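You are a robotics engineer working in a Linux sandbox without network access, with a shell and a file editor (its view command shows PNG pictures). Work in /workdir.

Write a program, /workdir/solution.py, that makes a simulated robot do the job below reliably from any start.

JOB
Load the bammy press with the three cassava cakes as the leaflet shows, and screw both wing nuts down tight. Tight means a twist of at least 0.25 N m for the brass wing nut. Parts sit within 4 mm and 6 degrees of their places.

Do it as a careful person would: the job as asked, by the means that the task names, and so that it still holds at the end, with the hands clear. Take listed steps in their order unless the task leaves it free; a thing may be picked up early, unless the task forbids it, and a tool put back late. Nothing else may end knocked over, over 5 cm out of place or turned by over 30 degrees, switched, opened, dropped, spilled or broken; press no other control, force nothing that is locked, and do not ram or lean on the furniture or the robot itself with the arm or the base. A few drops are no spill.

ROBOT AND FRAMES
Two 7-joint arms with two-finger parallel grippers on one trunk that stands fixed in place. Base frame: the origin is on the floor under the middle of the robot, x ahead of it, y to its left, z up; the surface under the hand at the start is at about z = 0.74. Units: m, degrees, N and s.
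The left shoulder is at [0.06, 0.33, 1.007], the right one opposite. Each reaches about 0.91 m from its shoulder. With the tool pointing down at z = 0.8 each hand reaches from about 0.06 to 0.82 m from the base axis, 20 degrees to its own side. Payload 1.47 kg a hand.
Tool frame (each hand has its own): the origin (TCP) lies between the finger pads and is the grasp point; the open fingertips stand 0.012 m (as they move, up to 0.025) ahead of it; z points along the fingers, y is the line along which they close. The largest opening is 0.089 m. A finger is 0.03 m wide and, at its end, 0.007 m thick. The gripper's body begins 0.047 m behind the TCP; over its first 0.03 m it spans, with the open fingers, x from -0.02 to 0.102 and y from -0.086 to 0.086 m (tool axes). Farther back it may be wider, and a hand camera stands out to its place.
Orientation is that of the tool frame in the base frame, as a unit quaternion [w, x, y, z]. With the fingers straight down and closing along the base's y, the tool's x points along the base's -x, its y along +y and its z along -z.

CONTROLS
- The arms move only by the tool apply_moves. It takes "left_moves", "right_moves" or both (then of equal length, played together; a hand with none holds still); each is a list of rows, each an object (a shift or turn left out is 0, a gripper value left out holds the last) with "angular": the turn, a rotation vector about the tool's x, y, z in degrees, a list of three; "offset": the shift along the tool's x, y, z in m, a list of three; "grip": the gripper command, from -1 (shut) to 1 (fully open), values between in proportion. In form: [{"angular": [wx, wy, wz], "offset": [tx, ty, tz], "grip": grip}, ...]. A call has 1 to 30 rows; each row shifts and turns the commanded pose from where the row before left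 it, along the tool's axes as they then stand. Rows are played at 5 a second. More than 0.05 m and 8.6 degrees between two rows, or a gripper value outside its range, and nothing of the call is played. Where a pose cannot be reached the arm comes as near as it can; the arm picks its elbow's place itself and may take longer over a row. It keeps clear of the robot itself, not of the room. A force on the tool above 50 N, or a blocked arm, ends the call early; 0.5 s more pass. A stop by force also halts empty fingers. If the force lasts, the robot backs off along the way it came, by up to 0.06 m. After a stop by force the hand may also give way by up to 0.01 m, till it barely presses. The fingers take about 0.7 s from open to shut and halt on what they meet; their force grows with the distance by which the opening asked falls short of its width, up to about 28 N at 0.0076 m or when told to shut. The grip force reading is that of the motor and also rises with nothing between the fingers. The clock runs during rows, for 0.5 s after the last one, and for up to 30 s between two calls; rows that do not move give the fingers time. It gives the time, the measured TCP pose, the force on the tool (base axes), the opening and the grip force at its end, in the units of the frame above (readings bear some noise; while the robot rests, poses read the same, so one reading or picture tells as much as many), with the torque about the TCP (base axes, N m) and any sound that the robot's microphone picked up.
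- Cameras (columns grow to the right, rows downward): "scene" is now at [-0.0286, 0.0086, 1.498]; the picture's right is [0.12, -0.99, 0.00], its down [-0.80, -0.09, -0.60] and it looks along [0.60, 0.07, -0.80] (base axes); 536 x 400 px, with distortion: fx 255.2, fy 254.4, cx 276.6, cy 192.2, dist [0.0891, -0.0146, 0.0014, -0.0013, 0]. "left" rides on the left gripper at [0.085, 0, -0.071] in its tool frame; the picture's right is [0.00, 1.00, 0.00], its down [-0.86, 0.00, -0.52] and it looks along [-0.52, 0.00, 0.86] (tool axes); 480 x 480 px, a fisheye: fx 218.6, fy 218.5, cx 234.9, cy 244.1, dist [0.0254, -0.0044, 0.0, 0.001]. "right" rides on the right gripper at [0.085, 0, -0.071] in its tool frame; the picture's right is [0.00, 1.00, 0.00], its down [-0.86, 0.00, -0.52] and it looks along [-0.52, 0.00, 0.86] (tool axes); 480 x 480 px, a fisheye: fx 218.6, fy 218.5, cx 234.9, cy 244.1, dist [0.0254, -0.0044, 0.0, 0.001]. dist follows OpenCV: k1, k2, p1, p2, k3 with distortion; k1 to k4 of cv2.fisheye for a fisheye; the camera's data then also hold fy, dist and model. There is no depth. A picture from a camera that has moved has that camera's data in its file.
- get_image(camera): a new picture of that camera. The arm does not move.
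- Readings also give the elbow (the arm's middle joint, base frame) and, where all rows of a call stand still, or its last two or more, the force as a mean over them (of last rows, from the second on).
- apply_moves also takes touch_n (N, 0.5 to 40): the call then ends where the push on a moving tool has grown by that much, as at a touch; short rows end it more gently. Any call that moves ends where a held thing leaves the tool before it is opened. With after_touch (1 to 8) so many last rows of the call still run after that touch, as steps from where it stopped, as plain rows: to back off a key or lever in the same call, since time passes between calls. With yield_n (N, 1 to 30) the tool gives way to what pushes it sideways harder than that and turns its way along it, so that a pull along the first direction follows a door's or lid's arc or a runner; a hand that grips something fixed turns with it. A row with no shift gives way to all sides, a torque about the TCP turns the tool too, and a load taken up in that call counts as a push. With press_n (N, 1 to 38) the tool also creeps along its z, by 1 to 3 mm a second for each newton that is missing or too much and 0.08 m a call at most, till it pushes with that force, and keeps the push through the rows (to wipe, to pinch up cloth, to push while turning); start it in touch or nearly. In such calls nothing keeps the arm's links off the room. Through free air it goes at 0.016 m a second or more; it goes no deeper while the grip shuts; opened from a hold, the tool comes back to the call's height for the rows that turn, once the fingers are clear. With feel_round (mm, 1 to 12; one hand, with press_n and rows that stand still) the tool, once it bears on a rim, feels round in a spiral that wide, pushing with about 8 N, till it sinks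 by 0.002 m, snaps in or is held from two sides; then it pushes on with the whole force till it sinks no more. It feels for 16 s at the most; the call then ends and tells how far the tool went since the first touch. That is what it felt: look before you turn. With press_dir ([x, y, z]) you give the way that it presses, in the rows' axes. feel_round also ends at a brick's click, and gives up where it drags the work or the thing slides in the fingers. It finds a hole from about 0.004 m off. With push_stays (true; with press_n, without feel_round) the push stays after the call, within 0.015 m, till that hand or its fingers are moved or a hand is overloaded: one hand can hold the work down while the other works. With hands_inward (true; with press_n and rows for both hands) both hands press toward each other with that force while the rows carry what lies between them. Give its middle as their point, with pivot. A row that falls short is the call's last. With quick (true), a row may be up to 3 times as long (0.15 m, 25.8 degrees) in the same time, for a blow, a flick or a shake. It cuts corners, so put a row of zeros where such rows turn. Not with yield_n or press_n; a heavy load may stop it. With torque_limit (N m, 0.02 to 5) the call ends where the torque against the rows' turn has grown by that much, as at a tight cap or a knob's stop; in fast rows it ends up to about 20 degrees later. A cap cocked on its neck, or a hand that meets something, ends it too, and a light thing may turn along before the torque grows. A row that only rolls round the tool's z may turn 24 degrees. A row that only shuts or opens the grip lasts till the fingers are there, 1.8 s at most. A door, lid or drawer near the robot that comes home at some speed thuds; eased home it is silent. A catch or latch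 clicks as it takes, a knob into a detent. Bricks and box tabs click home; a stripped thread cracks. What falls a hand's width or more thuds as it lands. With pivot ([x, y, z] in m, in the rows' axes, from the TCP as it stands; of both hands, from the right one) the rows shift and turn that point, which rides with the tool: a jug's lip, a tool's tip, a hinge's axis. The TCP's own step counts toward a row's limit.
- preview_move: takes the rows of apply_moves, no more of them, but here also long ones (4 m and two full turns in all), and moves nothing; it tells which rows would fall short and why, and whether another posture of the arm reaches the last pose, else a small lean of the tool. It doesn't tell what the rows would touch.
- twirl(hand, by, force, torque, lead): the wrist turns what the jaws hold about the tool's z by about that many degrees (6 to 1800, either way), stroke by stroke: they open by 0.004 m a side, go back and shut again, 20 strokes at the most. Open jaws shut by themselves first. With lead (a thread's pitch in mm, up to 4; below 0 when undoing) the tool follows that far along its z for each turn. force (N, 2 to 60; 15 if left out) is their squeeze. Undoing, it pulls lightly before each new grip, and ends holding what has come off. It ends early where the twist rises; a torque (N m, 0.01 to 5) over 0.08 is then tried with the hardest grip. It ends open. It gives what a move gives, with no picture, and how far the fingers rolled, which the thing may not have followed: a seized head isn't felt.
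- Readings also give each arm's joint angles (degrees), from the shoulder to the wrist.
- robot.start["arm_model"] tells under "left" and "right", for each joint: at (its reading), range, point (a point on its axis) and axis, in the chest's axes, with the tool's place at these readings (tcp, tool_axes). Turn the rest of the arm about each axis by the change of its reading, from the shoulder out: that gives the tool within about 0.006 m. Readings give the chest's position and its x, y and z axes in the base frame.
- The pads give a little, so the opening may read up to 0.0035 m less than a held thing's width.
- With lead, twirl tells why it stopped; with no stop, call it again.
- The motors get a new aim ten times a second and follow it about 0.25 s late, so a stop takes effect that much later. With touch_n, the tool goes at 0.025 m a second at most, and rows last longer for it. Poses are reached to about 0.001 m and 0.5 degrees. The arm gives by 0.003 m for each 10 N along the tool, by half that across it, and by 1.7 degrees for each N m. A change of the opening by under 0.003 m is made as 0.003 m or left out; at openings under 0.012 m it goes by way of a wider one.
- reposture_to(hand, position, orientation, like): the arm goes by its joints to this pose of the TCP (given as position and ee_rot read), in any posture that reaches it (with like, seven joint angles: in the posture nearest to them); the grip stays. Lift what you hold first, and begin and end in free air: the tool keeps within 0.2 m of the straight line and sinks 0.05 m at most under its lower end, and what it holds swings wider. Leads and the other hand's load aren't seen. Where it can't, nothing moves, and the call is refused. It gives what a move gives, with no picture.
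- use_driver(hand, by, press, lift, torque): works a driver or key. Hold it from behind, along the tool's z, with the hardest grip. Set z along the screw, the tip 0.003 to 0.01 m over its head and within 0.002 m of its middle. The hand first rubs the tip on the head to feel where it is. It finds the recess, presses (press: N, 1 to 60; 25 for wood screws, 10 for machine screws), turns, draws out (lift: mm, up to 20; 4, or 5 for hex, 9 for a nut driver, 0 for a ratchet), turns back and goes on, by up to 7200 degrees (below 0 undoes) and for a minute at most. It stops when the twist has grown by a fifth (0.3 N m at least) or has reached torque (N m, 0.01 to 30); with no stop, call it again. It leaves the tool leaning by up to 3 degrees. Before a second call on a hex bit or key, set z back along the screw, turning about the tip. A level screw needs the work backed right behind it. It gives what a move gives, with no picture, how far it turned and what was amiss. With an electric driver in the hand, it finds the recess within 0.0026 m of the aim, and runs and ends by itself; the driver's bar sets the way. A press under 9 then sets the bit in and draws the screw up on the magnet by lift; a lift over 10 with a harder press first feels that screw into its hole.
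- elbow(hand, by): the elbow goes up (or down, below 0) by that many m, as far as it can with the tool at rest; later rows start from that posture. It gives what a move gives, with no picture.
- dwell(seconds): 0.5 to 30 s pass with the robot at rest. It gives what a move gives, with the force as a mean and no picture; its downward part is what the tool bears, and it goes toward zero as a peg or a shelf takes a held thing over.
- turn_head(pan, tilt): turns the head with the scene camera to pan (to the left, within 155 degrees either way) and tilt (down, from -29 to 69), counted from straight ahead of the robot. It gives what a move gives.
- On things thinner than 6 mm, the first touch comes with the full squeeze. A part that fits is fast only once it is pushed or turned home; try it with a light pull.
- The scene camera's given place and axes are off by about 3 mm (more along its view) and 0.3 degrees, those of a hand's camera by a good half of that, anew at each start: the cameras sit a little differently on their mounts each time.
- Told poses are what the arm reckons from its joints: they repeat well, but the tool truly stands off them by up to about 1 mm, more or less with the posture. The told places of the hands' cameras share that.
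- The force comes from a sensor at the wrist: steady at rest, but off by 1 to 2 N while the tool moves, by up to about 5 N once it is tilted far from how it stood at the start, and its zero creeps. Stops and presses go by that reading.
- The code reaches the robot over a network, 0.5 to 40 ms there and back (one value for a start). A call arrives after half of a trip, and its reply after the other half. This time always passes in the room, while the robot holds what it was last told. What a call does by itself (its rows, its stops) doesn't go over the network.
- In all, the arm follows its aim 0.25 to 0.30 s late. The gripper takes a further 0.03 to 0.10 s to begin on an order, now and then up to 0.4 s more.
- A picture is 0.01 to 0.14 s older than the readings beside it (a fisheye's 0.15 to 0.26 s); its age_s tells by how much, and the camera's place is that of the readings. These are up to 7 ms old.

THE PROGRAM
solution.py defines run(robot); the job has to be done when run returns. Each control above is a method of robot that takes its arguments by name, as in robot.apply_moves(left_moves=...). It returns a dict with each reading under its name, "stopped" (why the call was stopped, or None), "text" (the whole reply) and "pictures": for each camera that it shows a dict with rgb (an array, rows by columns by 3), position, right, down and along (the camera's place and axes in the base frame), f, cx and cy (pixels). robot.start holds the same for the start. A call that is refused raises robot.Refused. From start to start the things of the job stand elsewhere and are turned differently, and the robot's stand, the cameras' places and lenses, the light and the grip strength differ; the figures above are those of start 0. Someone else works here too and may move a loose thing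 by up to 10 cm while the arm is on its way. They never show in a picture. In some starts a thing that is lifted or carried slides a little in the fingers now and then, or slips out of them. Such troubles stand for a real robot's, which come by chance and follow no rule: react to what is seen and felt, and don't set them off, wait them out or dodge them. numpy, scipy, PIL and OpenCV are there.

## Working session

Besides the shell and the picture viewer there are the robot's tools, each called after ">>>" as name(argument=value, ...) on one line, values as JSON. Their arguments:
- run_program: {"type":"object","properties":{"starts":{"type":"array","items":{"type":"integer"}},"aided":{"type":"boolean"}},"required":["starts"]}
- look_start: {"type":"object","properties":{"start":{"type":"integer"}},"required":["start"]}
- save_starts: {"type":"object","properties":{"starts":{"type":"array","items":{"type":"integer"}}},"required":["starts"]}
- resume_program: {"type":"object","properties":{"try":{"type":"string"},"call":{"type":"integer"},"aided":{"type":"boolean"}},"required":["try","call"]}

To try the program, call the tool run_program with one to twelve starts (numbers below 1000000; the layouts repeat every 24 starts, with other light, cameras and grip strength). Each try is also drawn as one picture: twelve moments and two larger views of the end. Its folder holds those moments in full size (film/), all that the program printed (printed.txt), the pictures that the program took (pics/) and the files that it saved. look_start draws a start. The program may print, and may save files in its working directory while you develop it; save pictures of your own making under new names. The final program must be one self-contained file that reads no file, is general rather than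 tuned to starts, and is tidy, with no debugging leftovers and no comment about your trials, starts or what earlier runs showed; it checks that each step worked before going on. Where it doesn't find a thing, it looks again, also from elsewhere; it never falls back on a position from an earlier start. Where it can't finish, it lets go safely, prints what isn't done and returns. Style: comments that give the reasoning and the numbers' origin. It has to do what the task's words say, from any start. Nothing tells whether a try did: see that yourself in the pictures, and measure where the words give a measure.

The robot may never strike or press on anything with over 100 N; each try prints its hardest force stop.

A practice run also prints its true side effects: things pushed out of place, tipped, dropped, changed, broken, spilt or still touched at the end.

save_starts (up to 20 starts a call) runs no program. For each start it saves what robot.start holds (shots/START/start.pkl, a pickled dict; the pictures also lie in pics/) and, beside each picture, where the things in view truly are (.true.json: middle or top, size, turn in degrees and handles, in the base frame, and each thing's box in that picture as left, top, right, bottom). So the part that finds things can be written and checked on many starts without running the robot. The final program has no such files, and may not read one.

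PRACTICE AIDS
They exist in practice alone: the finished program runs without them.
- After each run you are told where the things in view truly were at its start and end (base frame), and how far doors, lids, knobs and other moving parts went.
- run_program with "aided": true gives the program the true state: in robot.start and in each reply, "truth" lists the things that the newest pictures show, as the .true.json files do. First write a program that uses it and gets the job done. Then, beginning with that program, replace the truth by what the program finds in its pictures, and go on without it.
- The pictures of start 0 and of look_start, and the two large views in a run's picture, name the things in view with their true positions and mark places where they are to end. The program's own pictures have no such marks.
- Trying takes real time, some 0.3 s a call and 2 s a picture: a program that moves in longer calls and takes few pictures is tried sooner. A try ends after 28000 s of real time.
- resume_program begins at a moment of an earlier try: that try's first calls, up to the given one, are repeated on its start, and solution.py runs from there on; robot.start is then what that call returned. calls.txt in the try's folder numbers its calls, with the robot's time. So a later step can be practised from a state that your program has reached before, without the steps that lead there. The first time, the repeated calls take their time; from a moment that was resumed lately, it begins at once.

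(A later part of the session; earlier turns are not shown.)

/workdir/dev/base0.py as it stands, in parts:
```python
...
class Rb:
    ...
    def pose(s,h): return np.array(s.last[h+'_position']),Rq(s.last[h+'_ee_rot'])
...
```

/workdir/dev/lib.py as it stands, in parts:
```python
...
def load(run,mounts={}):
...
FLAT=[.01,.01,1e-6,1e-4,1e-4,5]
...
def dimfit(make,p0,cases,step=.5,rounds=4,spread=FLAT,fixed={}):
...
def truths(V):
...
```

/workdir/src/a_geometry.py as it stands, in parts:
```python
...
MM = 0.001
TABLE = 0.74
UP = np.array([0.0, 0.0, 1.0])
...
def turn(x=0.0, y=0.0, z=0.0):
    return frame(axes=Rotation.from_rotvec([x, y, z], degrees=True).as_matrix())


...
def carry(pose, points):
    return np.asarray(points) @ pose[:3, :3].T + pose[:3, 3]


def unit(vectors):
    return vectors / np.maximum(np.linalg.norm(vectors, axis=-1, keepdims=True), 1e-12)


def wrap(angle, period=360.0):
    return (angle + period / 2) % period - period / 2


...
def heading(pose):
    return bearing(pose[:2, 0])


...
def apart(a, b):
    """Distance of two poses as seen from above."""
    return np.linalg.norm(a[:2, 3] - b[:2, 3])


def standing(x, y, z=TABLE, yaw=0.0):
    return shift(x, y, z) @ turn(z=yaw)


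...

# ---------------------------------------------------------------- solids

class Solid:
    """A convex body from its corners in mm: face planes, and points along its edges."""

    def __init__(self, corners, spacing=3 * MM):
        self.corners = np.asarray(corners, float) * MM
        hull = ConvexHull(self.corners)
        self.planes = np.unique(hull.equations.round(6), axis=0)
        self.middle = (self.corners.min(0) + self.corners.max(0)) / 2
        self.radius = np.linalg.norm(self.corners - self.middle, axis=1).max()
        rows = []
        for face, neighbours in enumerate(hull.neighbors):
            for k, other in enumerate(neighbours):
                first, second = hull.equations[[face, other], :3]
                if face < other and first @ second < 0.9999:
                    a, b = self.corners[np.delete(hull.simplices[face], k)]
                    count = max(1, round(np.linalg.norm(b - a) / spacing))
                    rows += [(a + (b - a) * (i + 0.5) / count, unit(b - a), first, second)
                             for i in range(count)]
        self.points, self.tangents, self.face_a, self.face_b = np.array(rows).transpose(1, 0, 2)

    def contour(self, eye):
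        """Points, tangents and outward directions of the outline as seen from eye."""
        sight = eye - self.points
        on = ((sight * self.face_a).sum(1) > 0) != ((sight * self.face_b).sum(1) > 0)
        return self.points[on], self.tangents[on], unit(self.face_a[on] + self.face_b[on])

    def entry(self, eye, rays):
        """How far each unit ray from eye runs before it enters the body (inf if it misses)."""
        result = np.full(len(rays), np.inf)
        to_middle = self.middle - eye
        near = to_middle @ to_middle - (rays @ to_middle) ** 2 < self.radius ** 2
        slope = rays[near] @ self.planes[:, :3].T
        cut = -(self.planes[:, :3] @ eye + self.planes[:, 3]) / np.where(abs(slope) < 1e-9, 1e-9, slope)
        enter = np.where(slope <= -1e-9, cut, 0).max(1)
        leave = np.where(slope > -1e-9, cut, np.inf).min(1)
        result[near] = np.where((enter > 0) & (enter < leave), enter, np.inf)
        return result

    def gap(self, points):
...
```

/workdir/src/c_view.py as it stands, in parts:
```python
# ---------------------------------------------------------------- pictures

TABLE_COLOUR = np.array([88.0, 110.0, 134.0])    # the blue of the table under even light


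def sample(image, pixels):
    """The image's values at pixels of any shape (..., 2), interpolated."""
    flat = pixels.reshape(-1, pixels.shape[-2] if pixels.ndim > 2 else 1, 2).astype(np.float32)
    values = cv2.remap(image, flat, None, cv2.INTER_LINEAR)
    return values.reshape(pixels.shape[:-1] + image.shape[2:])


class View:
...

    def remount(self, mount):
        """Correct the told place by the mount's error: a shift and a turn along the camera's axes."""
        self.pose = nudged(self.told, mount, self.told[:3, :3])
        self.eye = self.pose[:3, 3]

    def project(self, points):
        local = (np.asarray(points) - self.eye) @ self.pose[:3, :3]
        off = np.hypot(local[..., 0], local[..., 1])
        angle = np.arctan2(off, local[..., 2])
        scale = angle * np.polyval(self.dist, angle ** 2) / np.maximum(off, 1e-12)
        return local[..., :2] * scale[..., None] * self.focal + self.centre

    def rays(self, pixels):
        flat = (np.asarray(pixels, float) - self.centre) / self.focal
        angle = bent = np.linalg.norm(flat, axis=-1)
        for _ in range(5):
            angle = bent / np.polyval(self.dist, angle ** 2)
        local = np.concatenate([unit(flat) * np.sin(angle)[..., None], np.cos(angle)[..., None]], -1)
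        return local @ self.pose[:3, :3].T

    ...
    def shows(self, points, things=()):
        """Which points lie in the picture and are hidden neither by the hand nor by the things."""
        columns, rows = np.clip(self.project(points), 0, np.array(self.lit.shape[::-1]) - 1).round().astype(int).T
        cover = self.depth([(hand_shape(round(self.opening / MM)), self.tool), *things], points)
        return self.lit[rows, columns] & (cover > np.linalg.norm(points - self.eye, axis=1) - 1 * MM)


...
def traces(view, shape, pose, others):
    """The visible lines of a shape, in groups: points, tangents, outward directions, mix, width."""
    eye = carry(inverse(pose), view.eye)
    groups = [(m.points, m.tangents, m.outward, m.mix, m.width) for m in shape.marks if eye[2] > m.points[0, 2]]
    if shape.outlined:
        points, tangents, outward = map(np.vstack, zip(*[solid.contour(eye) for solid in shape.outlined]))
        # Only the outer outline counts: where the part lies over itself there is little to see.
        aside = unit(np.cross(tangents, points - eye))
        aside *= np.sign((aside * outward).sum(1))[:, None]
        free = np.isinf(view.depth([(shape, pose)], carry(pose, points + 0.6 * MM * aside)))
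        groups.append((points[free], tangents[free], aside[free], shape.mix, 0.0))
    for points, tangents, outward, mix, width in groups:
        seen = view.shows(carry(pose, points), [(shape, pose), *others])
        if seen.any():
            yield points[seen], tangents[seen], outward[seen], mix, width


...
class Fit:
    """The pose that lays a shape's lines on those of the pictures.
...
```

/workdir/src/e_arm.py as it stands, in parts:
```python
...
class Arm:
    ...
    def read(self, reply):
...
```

View /workdir/v/a.png

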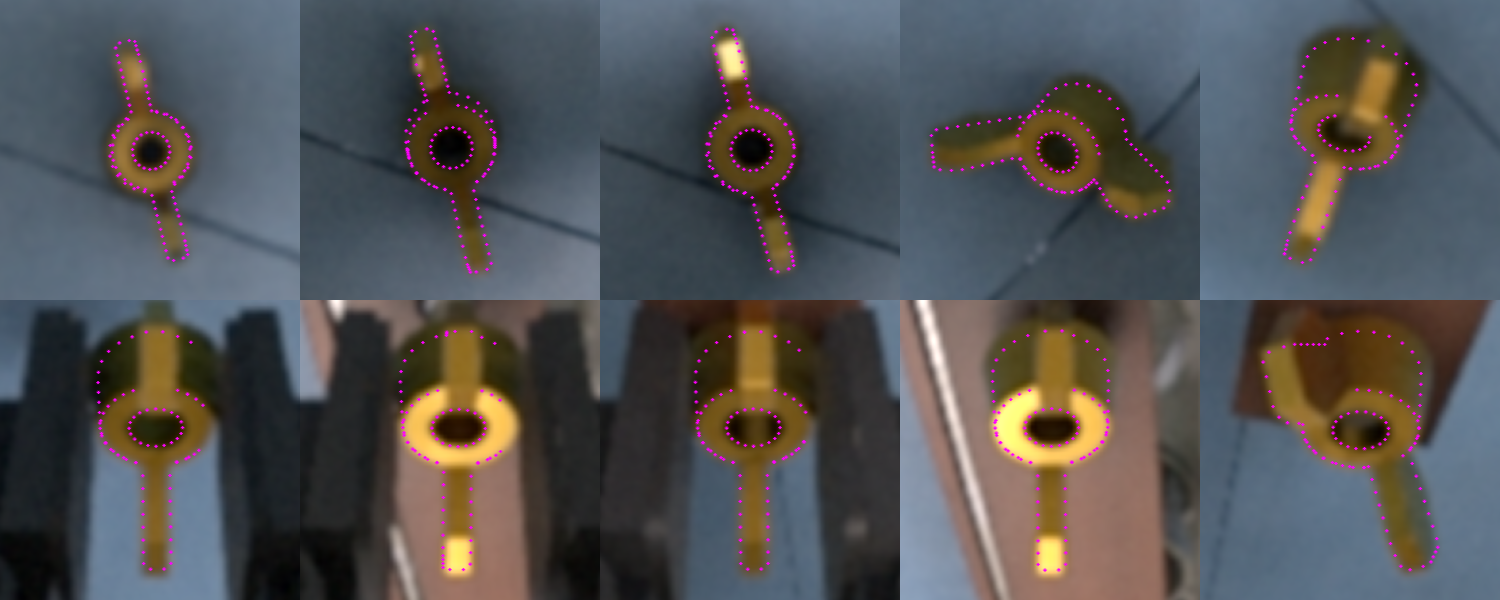

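```bash
cd /workdir && cp -r src src_old && python3 - <<'E'
s=open('src/a_geometry.py').read()
i=s.index('# ---------------------------------------------------------------- solids')
s=s[:i]+'''# ---------------------------------------------------------------- solids

class Solid:
    """A convex body from its corners in mm: face planes, and points along its edges."""

    def __init__(self, corners, spacing=3 * MM):
        self.corners, self.spacing = np.asarray(corners, float) * MM, spacing
        hull = ConvexHull(self.corners)
        self.triangles = self.corners[hull.simplices]
        self.planes = np.unique(hull.equations.round(6), axis=0)
        self.middle = (self.corners.min(0) + self.corners.max(0)) / 2
        self.radius = np.linalg.norm(self.corners - self.middle, axis=1).max()
        rows = []
        for face, neighbours in enumerate(hull.neighbors):
            for k, other in enumerate(neighbours):
                first, second = hull.equations[[face, other], :3]
                if face < other and first @ second < 0.9999:
                    a, b = np.delete(self.triangles[face], k, 0)
                    count = max(1, round(np.linalg.norm(b - a) / spacing))
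                    rows += [(a + (b - a) * (i + 0.5) / count, unit(b - a), first, second)
                             for i in range(count)]
        self.points, self.tangents, self.face_a, self.face_b = np.array(rows).transpose(1, 0, 2)

    def skin(self):
        """Points all over the surface, corners included."""
        points = [self.corners]
        for a, b, c in self.triangles:
            count = int(max(np.linalg.norm([b - a, c - b, a - c], axis=1)) / self.spacing) + 1
            i, j = np.tril_indices(count + 1)
            points.append(a + np.outer(i / count, b - a) + np.outer(j / count, c - b))
        points = np.vstack(points)
        return points[np.unique((points / self.spacing).round(), axis=0, return_index=True)[1]]

    def contour(self, eye):
        """Points, tangents and outward directions of the outline as seen from eye."""
        sight = eye - self.points
        on = ((sight * self.face_a).sum(1) > 0) != ((sight * self.face_b).sum(1) > 0)
        return self.points[on], self.tangents[on], unit(self.face_a[on] + self.face_b[on])

    def entry(self, eye, rays):
        """How far each unit ray from eye runs before it enters the body (inf if it misses)."""
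        result = np.full(len(rays), np.inf)
        to_middle = self.middle - eye
        near = to_middle @ to_middle - (rays @ to_middle) ** 2 < self.radius ** 2
        slope = rays[near] @ self.planes[:, :3].T
        cut = -(self.planes[:, :3] @ eye + self.planes[:, 3]) / np.where(abs(slope) < 1e-9, 1e-9, slope)
        enter = np.where(slope <= -1e-9, cut, 0).max(1)
        leave = np.where(slope > -1e-9, cut, np.inf).min(1)
        result[near] = np.where((enter > 0) & (enter < leave), enter, np.inf)
        return result

    def top(self, pose, spots, margin):
        """Height of the body over each (x, y) spot, once it is widened by margin (0 beside it)."""
        normals = self.planes[:, :3] @ pose[:3, :3].T
        offsets = self.planes[:, 3] - normals @ pose[:3, 3] - margin * np.linalg.norm(normals[:, :2], axis=1)
        upper = normals[:, 2] > -1e-6
        cut = -(spots @ normals[:, :2].T + offsets) / np.where(upper, np.maximum(normals[:, 2], 1e-6), normals[:, 2])
        high = cut[..., upper].min(-1)
        return np.where(high > cut[..., ~upper].max(-1), high, 0)


def block(x, y, z, spacing=3 * MM):
    return Solid(list(itertools.product(x, y, z)), spacing)


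def lathe(profile, at=(0, 0), sides=40, spacing=3 * MM):
    """A body of revolution from (radius, height) pairs."""
    angles = np.arange(sides) * 2 * np.pi / sides
    return Solid([(at[0] + r * np.cos(a), at[1] + r * np.sin(a), z) for r, z in profile for a in angles], spacing)


class Marks:
    """Lines on a part's surface, in mm and anticlockwise, with the colour mix in which they stand out.

    A width of 0 is a step, brighter on the inner side; else a bright line that wide.
    """

    def __init__(self, lines, mix, width=0.0):
        points, tangents = np.array(lines, float).transpose(1, 0, 2)
        self.points, self.tangents = points * MM, unit(tangents)
        self.outward = unit(np.cross(self.tangents, UP))
        self.mix, self.width = np.array(mix, float), width * MM


def circles(middles, radius, count):
    spokes = [np.array([np.cos(a), np.sin(a), 0]) for a in np.arange(count) * 2 * np.pi / count]
    return [(middle + radius * spoke, np.cross(UP, spoke)) for middle in middles for spoke in spokes]


def polyline(corners, spacing):
    lines = []
    for a, b in zip(np.array(corners), np.array(corners[1:])):
        count = int(np.linalg.norm(b - a) / spacing)
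        lines += [(a + (b - a) * i / count, b - a) for i in range(1, count)]
    return lines


def rectangle(x, y, z, spacing=4):
    return polyline([(x, -y, z), (x, y, z), (-x, y, z), (-x, -y, z), (x, -y, z)], spacing)
'''
open('src/a_geometry.py','w').write(s)
E
cat > src/b_shapes.py <<'E'


# ---------------------------------------------------------------- the things
# Sizes in mm, measured from the parts. Each thing's origin is the middle of its underside, x along its length.

NOT_BLUE = (1.0, 0.0, -0.62)    # this mix of red, green and blue is nearly nil on the table, in light or shade
SIDES = (-1, 1)


class Shape:
    """What a kind of thing looks like.

    colour names its class of pixels and level the height (mm) at which most of that shows from above.
    Its edges are the marks, and the outline of the outlined solids in the colour mix given.
    """

    def __init__(self, name, solids, colour=None, level=0, marks=(), outlined=(), mix=NOT_BLUE):
        self.name, self.solids, self.colour, self.level = name, solids, colour, level * MM
        self.marks, self.outlined, self.mix = marks, outlined, np.array(mix, float)
        self.corners = np.vstack([solid.corners for solid in solids])
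        self.half_length, self.half_width, self.height = self.corners.max(0)
        self.round = self.half_length < 1.2 * self.half_width

    @functools.cached_property
    def skin(self):
        return np.vstack([solid.skin() for solid in self.solids])


def press_shape(hx=171,hy=54.5,nx=158,ny=40,nz=31,nr=3.5):
    plank = block((-hx, hx), (-hy, hy), (0, 30))
    fences = [block((-100, 100), (43 * side, 52 * side), (30, 37)) for side in SIDES]
    fences += [block((122 * side, 131 * side), (-30, 30), (30, 37)) for side in SIDES]
    posts = [lathe([(radius, 30), (radius, top)], (148 * side, 0), 16)
             for side in SIDES for radius, top in ((8.5, 102), (4, 137))]
    nails = circles([(nx * i, ny * j, nz) for i in SIDES for j in SIDES], nr, 16)
    return Shape("press", [plank, *fences, *posts], "brown", 30,
                 [Marks(rectangle(hx, hy, 30, 6), NOT_BLUE), Marks(nails, (-0.2, 0.4, 0.6))])


def pan_shape(hx=120,hy=41,top=18):
    walls = [block((-hx, hx), ((hy-1.5) * side, hy * side), (0, top)) for side in SIDES]
    walls += [block(((hx-1.5) * side, hx * side), (-hy, hy), (0, top)) for side in SIDES]
    return Shape("pan", [block((-hx, hx), (-hy, hy), (0, 4), 8 * MM), *walls], "grey", 12,
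                 [Marks(rectangle(hx, hy, top), (0.5, 0.7, -0.6))])


def ring_shape(r=28.2,w=2.4):
    angles = np.linspace(0, 2 * np.pi, 21)
    staves = [Solid([(r * np.cos(a), r * np.sin(a), z) for r in (27.3, 29.5) for a in pair for z in (0, 38)], 10 * MM)
              for pair in zip(angles, angles[1:])]
    return Shape("ring", staves, "steel", 38, [Marks(circles([(0, 0, 38)], r, 72), (0.8, 0.2, -0.2), w)])


def cake_shape(r=25,h=22,c0=2,c1=2,d0=2,d1=2):
    body = lathe([(r-c0, 0), (r, d0), (r, h-d1), (r-c1, h)])
    return Shape("cake", [body], "white", 22, outlined=[body], mix=(1, 0, -0.45))


def plunger_shape(r=25.5,h=17,c0=2,d0=2,c1=1,kr=11.8,kh=46,kc=1):
    solids = [lathe([(r-c0, 0), (r, d0), (r, h-c1), (r-c1, h)]), lathe([(kr, h), (kr, kh-kc), (kr-kc, kh)], sides=24)]
    return Shape("plunger", solids, "tan", 17, outlined=solids, mix=(0.5, 0.5, -0.9))


def bar_shape(hx=168,hy=17,h=22,hr=4.8,hd=148):
    holes = circles([(hd * side, 0, h) for side in SIDES], hr, 20)
    return Shape("bar", [block((-hx, hx), (-hy, hy), (0, h), 8 * MM)], "brown", 22,
                 [Marks(rectangle(hx, hy, h, 5), NOT_BLUE), Marks(holes, (-1, 0, 0))])


def nut_shape(r1=8,h=12,hr=3.9,b=22.5,bz=17.5,c=18.3,cz=23.7,d=14.4,dz=22.3):
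    wing = ((8.5, 3), (b, bz), (c, cz), (d, dz), (6, h))
    wings = [Solid([(x * side, y, z) for x, z in wing for y in (-2, 2)], 2 * MM) for side in SIDES]
    marks = [Marks(circles([(0, 0, h)], hr, 20), (-0.7, -0.5, 0.2)), Marks(circles([(0, 0, h)], r1, 32), (0.5, 0.5, -0.6))]
    return Shape("nut", [lathe([(11, 0), (r1, h)], sides=24), *wings], "brass", 12, marks, wings, (0.3, 0.6, -0.7))


def board_shape():
    return Shape("board", [block((-130, 130), (-42.5, 42.5), (0, 12))], "green", 12,
                 [Marks(rectangle(130, 42.5, 12, 8), (-0.4, 1.3, -0.8))])


def leaflet_shape():
    """It stands like a tent; the foot and the sides of each leaf are its edges."""
    edges = [polyline([(-210 * side, 0, 265), (-210 * side, -96 * side, 0), (210 * side, -96 * side, 0), (210 * side, 0, 265)], 10)
             for side in SIDES]
    tent = Solid([(210 * side, y, z) for side in SIDES for y, z in ((-96, 0), (96, 0), (0, 265))], 50 * MM)
    return Shape("leaflet", [tent], "paper", 0, [Marks(edges[0] + edges[1], (1, 0, -0.3))])


PRESS, PAN, RING, CAKE, PLUNGER = press_shape(), pan_shape(), ring_shape(), cake_shape(), plunger_shape()
BAR, NUT, BOARD, LEAFLET = bar_shape(), nut_shape(), board_shape(), leaflet_shape()
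COUNT = {LEAFLET: 1, PRESS: 1, BOARD: 1, PAN: 1, BAR: 1, PLUNGER: 3, CAKE: 3, RING: 3, NUT: 2}


def fingertip(opening):
    """How far the fingertips stand ahead of the TCP: they swing on 55 mm links, 12 mm ahead when open."""
    sine = 0.645 - (0.0887 - opening) / 2 / 0.055
    return 0.012 + 0.055 * (np.sqrt(1 - sine ** 2) - 0.764)


GRIPPER_BODY = [block((-24, 32), (-52, 52), (-80, -46), 10 * MM), block((-55, 40), (-52, 52), (-200, -75), 14 * MM),
                block((72, 108), (-15, 15), (-97, -59), 8 * MM)]    # the last is the camera


@functools.lru_cache(None)
def hand_shape(opening):
    """The gripper in the tool frame, at an opening in whole mm."""
    half, tip = opening / 2, fingertip(opening * MM) / MM
    knuckle_y, knuckle_z = (np.interp(opening, [0, 27, 62, 89], track) for track in ([50, 64, 78, 86], [-35, -41, -51, -64]))
    link = (half, tip - 36), (half + 13, tip - 37), (knuckle_y, knuckle_z), (knuckle_y, knuckle_z - 6), (half / 2 + 8, -50)
    fingers = [solid for side in SIDES for solid in (
        block((-15, 15), (side * half, side * (half + 7)), (tip - 9, tip)),
        block((-15.5, 15.5), (side * half, side * (half + 12)), (tip - 38, tip - 9), 5 * MM),
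        Solid([(x, side * y, z) for x in (-15, 15) for y, z in link], 8 * MM))]
    return Shape("hand", GRIPPER_BODY + fingers)
E
python3 - <<'E'
s=open('/workdir/src/c_view.py').read()
s=s.replace('''# ---------------------------------------------------------------- pictures
''','''

# ---------------------------------------------------------------- pictures
''',1)
s=s.replace('''    def remount(self, mount):''','''    @functools.cached_property
    def clear(self):
        """The pixels that show the room and not the hand, with a few to spare."""
        grid = np.indices(self.lit.shape)[::-1, ::4, ::4].transpose(1, 2, 0)
        seen = self.shows(self.eye + self.rays(grid.reshape(-1, 2))).reshape(grid.shape[:2])
        return cv2.resize(cv2.erode(seen.astype(np.float32), np.ones((3, 3))), self.lit.shape[::-1])

    @functools.lru_cache(32)
    def pixels_of(self, colour):
        """1 where the picture has that colour. Ratios to the table's colour hold in light and shade."""
        red, light, blue = np.log((self.image + 4) / (TABLE_COLOUR + 4)).transpose(2, 0, 1)
        warm, green = red - blue, light - (red + blue) / 2
        grey = (warm > 0.35) & (warm < 0.8) & (abs(green) < 0.08)
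        return {"blue": (abs(warm) < 0.2) & (light > -0.6), "paper": (warm > 0.35) & (green < 0.05),
                "grey": grey, "white": grey & (light > 0.1), "steel": np.clip(warm / 0.25 - 0.6, 0, 1) * (warm < 0.7),
                "brown": (warm > 0.75) & (green < -0.03), "tan": (warm > 0.8) & (green > 0) & (green < 0.11 * warm),
                "brass": (warm > 0.65) & (green > 0.12 * warm), "green": (warm < 0.6) & (green > 0.15)}[colour].astype(np.float32)

    def remount(self, mount):''')
s=s.replace("if eye[2] > m.points[0, 2]]","if eye[2] > m.points[:, 2].min()]")
open('/workdir/src/c_view.py','w').write(s)
E
cat > src/d_world.py <<'E'


# ---------------------------------------------------------------- finding things

def overhead(views, colour, level, cell):
    """Lay the pictures out on a level as seen from above: the spots, their share of a colour, and which are seen."""
    eyes = np.array([view.eye for view in views])
    low, high = np.maximum(eyes[:, :2].min(0) - 0.34, (0.24, -0.8)), np.minimum(eyes[:, :2].max(0) + 0.34, (1.06, 0.9))
    spots = np.stack(np.meshgrid(*map(np.arange, low, high, (cell, cell)), [level], indexing="ij"), -1)[:, :, 0]
    total, weight = np.zeros((2, *spots.shape[:2]), np.float32)
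    for view in views:
        pixels, distance = view.project(spots), np.linalg.norm(spots - view.eye, axis=-1)
        # The nearest camera counts most; past 55 degrees from the vertical things hide each other.
        trust = sample(view.clear, pixels) * (view.eye[2] - level > 0.57 * distance) / distance ** 6
        total += trust * sample(view.pixels_of(colour), pixels)
        weight += trust
    return spots, total / np.maximum(weight, 1e-6), (weight > 0).astype(np.float32)


@functools.lru_cache(None)
def stencil(shape, yaw, cell):
    """Masks of a shape's footprint and of a band round it."""
    fine, band = cell / 3, max(2 * cell, 5 * MM)
    size = 2 * int((np.hypot(shape.half_length, shape.half_width) + 2 * band) / cell) + 1
    inside = np.zeros((3 * size, 3 * size), np.uint8)
    for solid in shape.solids:
        corners = carry(turn(z=yaw), solid.corners)[:, 1::-1] / fine + (3 * size - 1) / 2
        cv2.fillConvexPoly(inside, cv2.convexHull(corners.round().astype(np.int32)), 1)
    away = cv2.distanceTransform(1 - inside, cv2.DIST_L2, 3) * fine
    return [cv2.resize(np.float32(mask / mask.sum()), (size, size), interpolation=cv2.INTER_AREA)
            for mask in (inside, (away > 1.5 * MM) & (away < 1.5 * MM + band))]


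def likely_poses(views, shape, least=0.25):
    """Upright poses on the table at which the shape's colour fills its footprint and ends there, best first."""
    long = shape.half_length > 0.1
    cell = 4 * MM if long else 2 * MM
    spots, share, seen = overhead(views, shape.colour, TABLE + shape.level, cell)
    yaws = [0] if shape.round else range(0, 180, 3 if long else 15)
    scores = []
    for yaw in yaws:
        (inside, inside_seen), (band, band_seen) = ([cv2.filter2D(layer, -1, mask, borderType=cv2.BORDER_CONSTANT)
                                                     for layer in (share, seen)] for mask in stencil(shape, yaw, cell))
        scores.append(inside / np.maximum(inside_seen, 0.8) - band / np.maximum(band_seen, 0.5))
    best, which = np.max(scores, 0), np.argmax(scores, 0)
    poses = []
    while best.max() > least and len(poses) < COUNT[shape] + 2:
        at = np.unravel_index(best.argmax(), best.shape)
        poses.append(standing(*spots[at][:2], TABLE, yaws[which[at]])); SC.append(round(float(best.max()),2))
        best[np.linalg.norm(spots - spots[at], axis=-1) < (0.1 if long else 0.035)] = 0
    return poses
SC=[]
E
cat > dev/s4.py <<'E'
exec(open('/workdir/dev/lib.py').read())
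SH={s.name:s for s in COUNT}
for s in range(1,7):
    V=load(f'007_start{s}'); T=truths(V); S=[v for v in V if v.log['tag']=='survey']
    for sh in COUNT:
        t0=time.time(); SC.clear(); P=likely_poses(S,sh); t1=time.time()-t0; out=[]
        for p,sc in zip(P,SC):
            f=Fit(sorted(S,key=lambda v:np.linalg.norm(v.eye-p[:3,3]))[:4],sh,p,[.01,.01,1e-6,1e-4,1e-4,5],(8,4,2.5,2))
            c=[(apart(f.pose,q),q) for k,q,_ in T if k==sh.name]
            if c:
                d,q=min(c,key=lambda e:e[0]); out.append('%.2f/%.2f:'%(sc,f.score)+('%.0f>%.1fmm'%(apart(p,q)*1e3,d*1e3)+('' if sh.round else ',%.0fd'%wrap(heading(f.pose)-heading(q),180)) if d<.04 else 'FALSE(%.2f,%.2f)'%tuple(p[:2,3])))
            else: out.append('%.2f/%.2f:(%.3f,%.3f,%.0f)'%(sc,f.score,*f.pose[:2,3],heading(f.pose)))
        print(s,sh.name,'%.1fs'%t1,' '.join(out))
E
python3 dev/s4.py
```

```text
1 leaflet 1.5s 
1 press 1.2s 
1 board 1.6s 
1 pan 1.6s 
1 bar 2.1s 
1 plunger 0.4s 
1 cake 0.4s 
1 ring 0.4s 
1 nut 1.0s 
2 leaflet 1.5s 
2 press 1.2s 
2 board 1.5s 
2 pan 1.6s 
2 bar 2.1s 
2 plunger 0.4s 
2 cake 0.5s 
2 ring 0.5s 
2 nut 1.1s 
3 leaflet 1.3s 
3 press 1.1s 
3 board 1.6s 
3 pan 1.5s 
3 bar 2.0s 
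3 plunger 0.4s 
3 cake 0.4s 
3 ring 0.4s 
3 nut 1.0s 
4 leaflet 1.5s 
4 press 1.2s 
4 board 1.6s 
4 pan 1.6s 
4 bar 2.3s 
4 plunger 0.4s 
4 cake 0.4s 
4 ring 0.4s 
4 nut 1.0s 
5 leaflet 1.4s 
5 press 1.3s 
5 board 1.7s 
5 pan 1.4s 
5 bar 1.9s 
5 plunger 0.3s 
5 cake 0.4s 
5 ring 0.3s 
5 nut 0.8s 
6 leaflet 1.2s 
6 press 1.0s 
6 board 1.4s 
6 pan 1.3s 
6 bar 2.2s 
6 plunger 0.4s 
6 cake 0.5s 
6 ring 0.5s 
6 nut 1.0s 
```

```bash
cd /workdir && sed -i 's|np.float32(mask / mask.sum())|np.float32(9 * (mask / mask.sum()))|' src/d_world.py && python3 dev/s4.py
```

```text
1 leaflet 1.6s 0.71/0.44:FALSE(0.45,-0.74) 0.66/0.68:2>1.8mm,0d 0.62/0.30:FALSE(0.76,-0.74)
1 press 1.3s 0.82/0.57:(0.587,0.068,90) 0.50/0.23:(0.585,0.168,89) 0.47/0.24:(0.586,-0.031,91)
1 board 1.6s 0.88/0.82:2>1.3mm,-0d 0.44/0.40:FALSE(0.54,-0.16) 0.44/0.43:FALSE(0.54,-0.36)
1 pan 1.6s 0.87/0.93:2>1.9mm,-0d 0.52/0.18:FALSE(0.34,0.82) 0.47/0.14:FALSE(0.31,-0.74)
1 bar 2.2s 0.85/0.73:4>1.7mm,0d 0.59/0.48:FALSE(0.76,0.28) 0.58/0.29:FALSE(0.79,0.08)
1 plunger 0.5s 0.88/0.55:1>1.5mm 0.84/0.70:2>1.2mm 0.74/0.60:2>0.6mm 0.41/0.21:FALSE(0.96,-0.79) 0.38/0.12:FALSE(0.53,-0.67)
1 cake 0.5s 0.95/0.54:1>2.0mm 0.92/0.66:1>0.8mm 0.91/0.70:2>1.5mm 0.45/0.14:FALSE(0.61,-0.71) 0.40/0.23:FALSE(0.67,0.83)
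1 ring 0.4s 0.79/1.00:2>2.0mm 0.73/1.00:1>1.8mm 0.62/0.86:2>1.4mm
1 nut 1.1s 0.59/0.63:2>2.7mm,5d 0.43/0.73:1>1.6mm,1d
2 leaflet 1.4s 0.73/0.65:FALSE(0.85,0.84) 0.65/0.53:4>0.7mm,-1d 0.63/0.58:FALSE(0.44,0.83)
2 press 1.0s 0.71/0.76:(0.639,0.021,90) 0.42/0.25:(0.638,0.119,88) 0.40/0.25:(0.638,-0.081,92)
2 board 1.7s 0.85/0.64:4>3.2mm,0d 0.43/0.21:FALSE(0.62,-0.21) 0.43/0.35:FALSE(0.62,-0.41)
2 pan 1.6s 0.93/0.71:1>0.7mm,-0d 0.47/0.31:FALSE(1.00,-0.73) 0.43/0.08:FALSE(0.26,0.78)
2 bar 2.2s 0.85/1.00:2>1.4mm,-1d 0.57/0.59:FALSE(0.74,-0.06) 0.56/0.53:FALSE(0.75,0.14)
2 plunger 0.5s 0.89/0.66:0>0.2mm 0.83/0.84:1>1.1mm 0.73/0.84:2>0.3mm 0.57/0.12:FALSE(0.25,0.63) 0.50/0.12:FALSE(0.25,-0.17)
2 cake 0.5s 0.90/0.82:1>0.8mm 0.88/0.79:2>1.9mm 0.85/0.59:1>1.2mm 0.50/0.39:FALSE(0.45,0.21) 0.38/0.30:FALSE(0.92,0.15)
2 ring 0.4s 0.65/0.82:2>2.0mm 0.64/0.90:3>2.1mm 0.48/1.00:1>2.1mm
2 nut 1.0s 0.57/0.92:1>1.0mm,0d 0.55/0.92:2>1.8mm,-0d
3 leaflet 1.4s 0.69/0.51:FALSE(0.86,0.84) 0.63/0.53:FALSE(0.45,0.84) 0.59/0.56:FALSE(0.61,0.84)
3 press 1.4s 0.76/0.64:(0.588,0.022,90) 0.44/0.25:(0.584,0.121,89) 0.44/0.23:(0.585,-0.084,92)
3 board 1.5s 0.80/0.92:3>2.1mm,1d 0.47/0.38:FALSE(0.46,-0.43) 0.36/0.40:FALSE(0.47,-0.23)
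3 pan 1.3s 0.90/0.92:3>0.5mm,0d 0.47/0.21:FALSE(0.98,-0.10) 0.44/0.18:FALSE(0.36,0.78)
3 bar 2.3s 0.87/0.94:4>2.4mm,0d 0.59/0.54:FALSE(0.76,-0.08) 0.56/0.43:FALSE(0.71,0.12)
3 plunger 0.5s 0.90/0.55:3>3.6mm 0.90/0.68:1>1.8mm 0.85/0.61:4>2.5mm 0.48/0.15:FALSE(0.95,-0.79) 0.46/0.12:FALSE(0.50,0.76)
3 cake 0.4s 0.90/0.80:2>1.8mm 0.88/0.48:1>3.6mm 0.86/0.42:1>3.9mm 0.41/0.14:FALSE(0.29,0.75) 0.38/0.06:FALSE(0.66,0.80)
3 ring 0.4s 0.72/0.82:1>2.6mm 0.60/0.87:1>0.2mm 0.46/0.97:3>1.0mm
3 nut 1.0s 0.68/0.82:3>2.9mm,-2d 0.47/0.74:1>0.7mm,-1d
4 leaflet 1.4s 0.80/0.61:1>3.0mm,-0d 0.56/0.48:FALSE(0.98,0.10) 0.56/0.05:FALSE(0.57,0.21)
4 press 1.3s 0.73/0.65:(0.589,0.220,90) 0.49/0.17:(0.588,0.131,92) 0.47/0.19:(0.587,0.335,89)
4 board 1.6s 0.86/0.49:4>0.4mm,-0d 0.42/0.26:FALSE(0.54,-0.21) 0.42/0.23:FALSE(0.54,-0.01)
4 pan 1.5s 0.87/0.69:1>0.6mm,0d 0.59/0.17:FALSE(0.72,-0.54) 0.48/0.08:FALSE(1.00,-0.67)
4 bar 2.4s 0.88/0.96:4>1.6mm,-0d 0.60/0.63:FALSE(0.82,0.62) 0.58/0.53:FALSE(0.82,0.42)
4 plunger 0.5s 0.89/0.51:0>0.8mm 0.86/0.71:3>0.9mm 0.71/0.59:3>1.6mm 0.44/0.20:FALSE(0.98,-0.73) 0.43/0.15:FALSE(0.94,-0.68)
4 cake 0.4s 0.88/0.67:1>1.3mm 0.85/0.58:3>3.6mm 0.84/0.50:1>2.3mm 0.55/0.50:FALSE(0.27,-0.53) 0.52/0.47:FALSE(0.53,0.56)
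4 ring 0.5s 0.62/0.70:2>2.8mm 0.50/0.70:2>2.4mm 0.49/0.53:2>1.0mm
4 nut 1.0s 0.61/0.82:3>0.6mm,2d 0.46/0.74:5>2.1mm,-2d
5 leaflet 1.4s 0.58/0.63:4>3.3mm,0d 0.52/0.04:FALSE(0.59,0.20) 0.45/0.34:FALSE(0.69,-0.60)
5 press 1.1s 0.71/0.65:(0.587,0.221,90) 0.49/0.20:(0.585,0.128,92) 0.46/0.23:(0.585,0.327,89)
5 board 1.5s 0.89/0.96:4>2.8mm,-0d 0.46/0.49:FALSE(0.45,-0.03) 0.46/0.54:FALSE(0.47,-0.23)
5 pan 1.6s 0.91/0.92:4>1.5mm,-0d 0.50/0.11:FALSE(0.66,-0.53) 0.48/0.17:FALSE(0.99,-0.65)
5 bar 2.0s 0.87/1.00:5>1.9mm,0d 0.59/0.53:FALSE(0.76,0.18) 0.58/0.51:FALSE(0.76,0.38)
5 plunger 0.4s 0.88/0.75:2>2.5mm 0.87/0.79:2>2.2mm 0.86/0.76:4>1.9mm 0.42/0.24:FALSE(0.97,-0.71) 0.41/0.05:FALSE(0.87,-0.66)
5 cake 0.5s 0.91/0.62:3>3.6mm 0.84/0.68:3>3.0mm 0.79/0.70:1>1.7mm 0.45/0.39:FALSE(0.36,0.25) 0.41/0.21:FALSE(0.83,0.49)
5 ring 0.5s 0.69/0.96:2>1.3mm 0.68/1.00:2>2.5mm 0.67/0.99:1>2.2mm
5 nut 1.0s 0.55/0.84:3>2.5mm,3d 0.51/0.86:1>2.2mm,0d
6 leaflet 1.7s 0.76/0.63:1>2.1mm,0d 0.56/0.37:FALSE(0.63,0.24) 0.55/0.43:FALSE(0.96,0.08)
6 press 1.3s 0.69/0.32:(0.586,0.234,89) 0.51/0.21:(0.587,0.135,92) 0.43/0.17:(0.587,0.335,89)
6 board 1.5s 0.82/0.63:4>3.2mm,1d 0.43/0.37:FALSE(0.57,-0.05) 0.39/0.29:FALSE(0.55,-0.25)
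6 pan 1.5s 0.86/0.87:2>1.0mm,0d 0.63/0.16:FALSE(0.72,-0.54) 0.48/0.18:FALSE(0.99,-0.66)
6 bar 2.2s 0.78/1.00:5>1.7mm,0d 0.54/0.58:FALSE(0.72,0.19) 0.49/0.49:FALSE(0.71,0.39)
6 plunger 0.4s 0.86/0.60:3>2.6mm 0.84/0.67:1>0.9mm 0.78/0.74:2>0.8mm 0.51/0.05:FALSE(0.67,-0.60) 0.48/0.02:FALSE(0.49,-0.64)
6 cake 0.4s 0.89/0.86:1>1.5mm 0.86/0.55:3>3.2mm 0.82/0.32:2>4.8mm 0.51/0.40:FALSE(0.26,-0.54) 0.47/0.14:FALSE(0.64,-0.55)
6 ring 0.4s 0.77/1.00:0>0.8mm 0.71/0.90:1>0.8mm 0.64/1.00:1>1.2mm
6 nut 1.1s 0.46/0.83:4>1.7mm,-1d 0.43/0.83:2>1.3mm,2d
```

```bash
cd /workdir && cat > dev/s5.py <<'E'
exec(open('/workdir/dev/lib.py').read())
SH={s.name:s for s in COUNT}
P0={1:(0.587,0.068),2:(.639,.021),3:(.588,.022),4:(.589,.220),5:(.587,.221),6:(.586,.234)}
out={}; cases=[]
for s in range(1,7):
    V=load(f'007_start{s}'); T=truths(V); others=[(SH[k],p) for k,p,_ in T]
    for h in('left','right'):
        W=[v for v in V if v.log['hand']==h]
        for name,U in(('calib',[v for v in W if v.log['tag']=='calib']),('all',[v for v in W if np.linalg.norm(v.eye[:2]-P0[s])<.33])):
            t=time.time(); f=Fit(U,PRESS,standing(*P0[s],TABLE,90),[.01,.01,1e-6,1e-4,1e-4,3],(10,6,4,2.5,2,2),others,mount=np.zeros(6))
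            for v in W: v.remount(f.mount)
            E=[]
            for k,p,tilt in T:
                if k in('ring','nut','bar','pan') and not tilt:
                    v=min(W,key=lambda v:np.linalg.norm(v.eye-p[:3,3]))
                    if np.linalg.norm(v.eye-p[:3,3])<.33:
                        g=Fit([v],SH[k],p,FLAT,(4,2.5,2))
                        if g.score>.6: E.append((g.pose-p)[:2,3]*1e3)
            print(s,h[0],name,len(U),'%.1fs'%(time.time()-t),'%.2f'%f.score,f.count,(f.pose[:2,3]*1e3).round(1),round(heading(f.pose),2),(f.mount[:3]*1e3).round(1),f.mount[3:].round(2),'parts rms %.2f n%d'%(np.sqrt(np.mean(np.square(E))),len(E)) if E else '')
        out[s,h]=(f.mount,f.pose); cases.append((U,f.pose))
pickle.dump(out,open('dev/m007.pkl','wb'))
dimfit(press_shape,dict(hx=171,hy=54.5,nx=158,ny=40,nz=31,nr=3.5),cases[::2],step=.4,rounds=2)
E
python3 dev/s5.py
```

```text
1 l calib 4 0.2s 0.93 630 [587.   68.7] 89.91 [0.4 0.4 0.4] [-0.04 -0.18  0.14] parts rms 1.05 n4
1 l all 6 0.3s 0.90 903 [587.   68.7] 89.96 [0.5 0.6 0.3] [ 0.03 -0.2   0.07] parts rms 1.02 n4
1 r calib 4 0.2s 0.80 588 [586.8  70.4] 90.02 [-0.5  2.1  0.3] [ 0.09  0.25 -0.28] parts rms 0.75 n3
1 r all 6 0.3s 0.76 843 [586.8  70.2] 89.94 [-0.5  2.   0.3] [ 0.07  0.2  -0.24] parts rms 0.77 n3
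2 l calib 4 0.2s 0.81 564 [637.6  19.7] 89.89 [0.5 1.1 1. ] [-0.08  0.13 -0.01] parts rms 0.48 n4
2 l all 6 0.3s 0.83 807 [637.7  19.8] 89.97 [0.4 1.6 0.8] [ 0.    0.16 -0.05] parts rms 0.42 n4
2 r calib 4 0.2s 0.85 589 [636.6  20.6] 90.11 [-1.2  0.8 -1.8] [ 0.07  0.25 -0.21] parts rms 0.77 n3
2 r all 6 0.3s 0.83 825 [636.6  20.5] 90.1 [-0.8  0.6 -2.1] [ 0.01  0.16 -0.21] parts rms 0.75 n3
3 l calib 4 0.3s 0.94 607 [588.5  19.7] 89.83 [ 0.4 -1.  -2.3] [-0.09 -0.01  0.05] parts rms 0.84 n4
3 l all 6 0.3s 0.90 868 [588.6  19.7] 89.91 [ 0.3 -0.8 -2.3] [-0.04  0.03 -0.04] parts rms 0.74 n4
3 r calib 4 0.2s 0.79 605 [587.3  21.7] 90.22 [-1.2 -0.3  1.1] [-0.    0.29 -0.06] parts rms 1.35 n3
3 r all 6 0.3s 0.71 859 [587.7  21.6] 90.02 [-0.3 -0.6  0.6] [-0.02  0.08  0.05] parts rms 1.06 n3
4 l calib 4 0.2s 0.88 634 [587.5 218.7] 90.03 [1.7 1.1 3. ] [ 0.01 -0.05  0.07] parts rms 0.97 n2
4 l all 6 0.3s 0.81 855 [587.4 218.9] 90.07 [1.9 1.7 2.6] [ 0.13 -0.07  0.02] parts rms 0.80 n3
4 r calib 4 0.2s 0.75 574 [586.8 220.1] 89.96 [ 1.2  0.3 -3.5] [-0.28 -0.02 -0.05] parts rms 0.96 n2
4 r all 4 0.2s 0.75 574 [586.8 220.1] 89.96 [ 1.2  0.3 -3.5] [-0.28 -0.02 -0.05] parts rms 0.96 n2
5 l calib 4 0.2s 0.93 633 [587.5 220.2] 90.05 [ 0.8 -0.1  0.1] [-0.08 -0.04  0.14] parts rms 0.69 n2
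5 l all 6 0.3s 0.85 841 [587.5 220.2] 90.02 [ 0.5 -0.  -0.1] [-0.07  0.01  0.17] parts rms 0.62 n2
5 r calib 4 0.2s 0.66 572 [588.4 220. ] 89.95 [1.1 0.4 0.8] [-0.05 -0.03  0.24] parts rms 0.87 n2
5 r all 4 0.2s 0.66 572 [588.4 220. ] 89.95 [1.1 0.4 0.8] [-0.05 -0.03  0.24] parts rms 0.87 n2
6 l calib 4 0.3s 0.90 631 [587.4 219.2] 90.11 [0.5 2.3 1.5] [0.02 0.06 0.1 ] parts rms 1.10 n3
6 l all 6 0.4s 0.43 868 [584.8 231.2] 90.89 [-0.7 -1.3  2.4] [-0.17  0.65 -0.53] parts rms 1.57 n3
6 r calib 4 0.2s 0.65 570 [586.5 220.2] 89.86 [0.4 0.8 0. ] [-0.19 -0.24 -0.  ] parts rms 0.59 n2
6 r all 4 0.2s 0.65 570 [586.5 220.2] 89.86 [0.4 0.8 0. ] [-0.19 -0.24 -0.  ] parts rms 0.59 n2
start 0.4268300510299112
press_shape 0.401 {'hx': 170.6, 'hy': 54.9, 'nx': 158, 'ny': 40, 'nz': 31.4, 'nr': 3.26}
```

```bash
cd /workdir && cat > dev/s6.py <<'E'
exec(open('/workdir/dev/lib.py').read())
M=pickle.load(open('dev/m007.pkl','rb')); ml,mr,_=pickle.load(open('dev/m0.pkl','rb'))
C={}
sets=[load(f'007_start{s}',{h:M[s,h][0] for h in('left','right')}) for s in range(1,6)]+[load('006_start0',{'left':ml,'right':mr})[17:]]
V=load('009_start0',{'left':ml,'right':mr}); sets+=[[V[i]] for i in (0,4,8,12,16)]
for V in sets:
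    for k,p,tilt in truths(V):
        if tilt: continue
        for h in('left','right'):
            W=sorted([v for v in V if v.log['hand']==h and np.linalg.norm(v.eye-p[:3,3])<.29 and v.shows(p[:3,3][None])[0] and v.opening>.03],key=lambda v:np.linalg.norm(v.eye-p[:3,3]))[:4]
            if W: C.setdefault(k,[]).append((W,p))
print({k:len(c) for k,c in C.items()})
import random; random.seed(1)
def some(k,n): return C[k][-3:]+random.sample(C[k][:-3],min(n,len(C[k])-3))
dimfit(cake_shape,dict(r=25,h=22,c0=2,c1=2,d0=2,d1=2),some('cake',5),rounds=3)
dimfit(plunger_shape,dict(r=25.5,h=17,c0=2,d0=2,c1=1,kr=11.8,kh=46,kc=1),some('plunger',4),rounds=3)
dimfit(pan_shape,dict(hx=120,hy=41,top=18),some('pan',4),rounds=3)
dimfit(ring_shape,dict(r=28.2,w=2.4),some('ring',6),rounds=3,step=.3)
dimfit(bar_shape,dict(hx=168,hy=17,h=22,hr=4.8,hd=148),some('bar',4),rounds=3,step=.4)
E
timeout 560 python3 dev/s6.py
```

```text
{'cake': 13, 'bar': 5, 'nut': 9, 'pan': 4, 'plunger': 8, 'ring': 6, 'board': 3}
start 0.34246731182260753
cake_shape 0.278 {'r': 24.8, 'h': 20.18, 'c0': 2.78, 'c1': 2, 'd0': 3.5, 'd1': 1.0}
start 0.40966126078566734
plunger_shape 0.342 {'r': 25.5, 'h': 16.52, 'c0': 2.5, 'd0': 2.68, 'c1': 0.82, 'kr': 10.98, 'kh': 45.14, 'kc': 0.82}
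start 0.24558111447890157
pan_shape 0.199 {'hx': 119.5, 'hy': 40.8, 'top': 18.18}
start 0.33168614753015835
ring_shape 0.105 {'r': 27.6, 'w': 3.13}
start 0.26989732518691184
bar_shape 0.195 {'hx': 169.25, 'hy': 17, 'h': 20.0, 'hr': 4.9, 'hd': 149.49}
```

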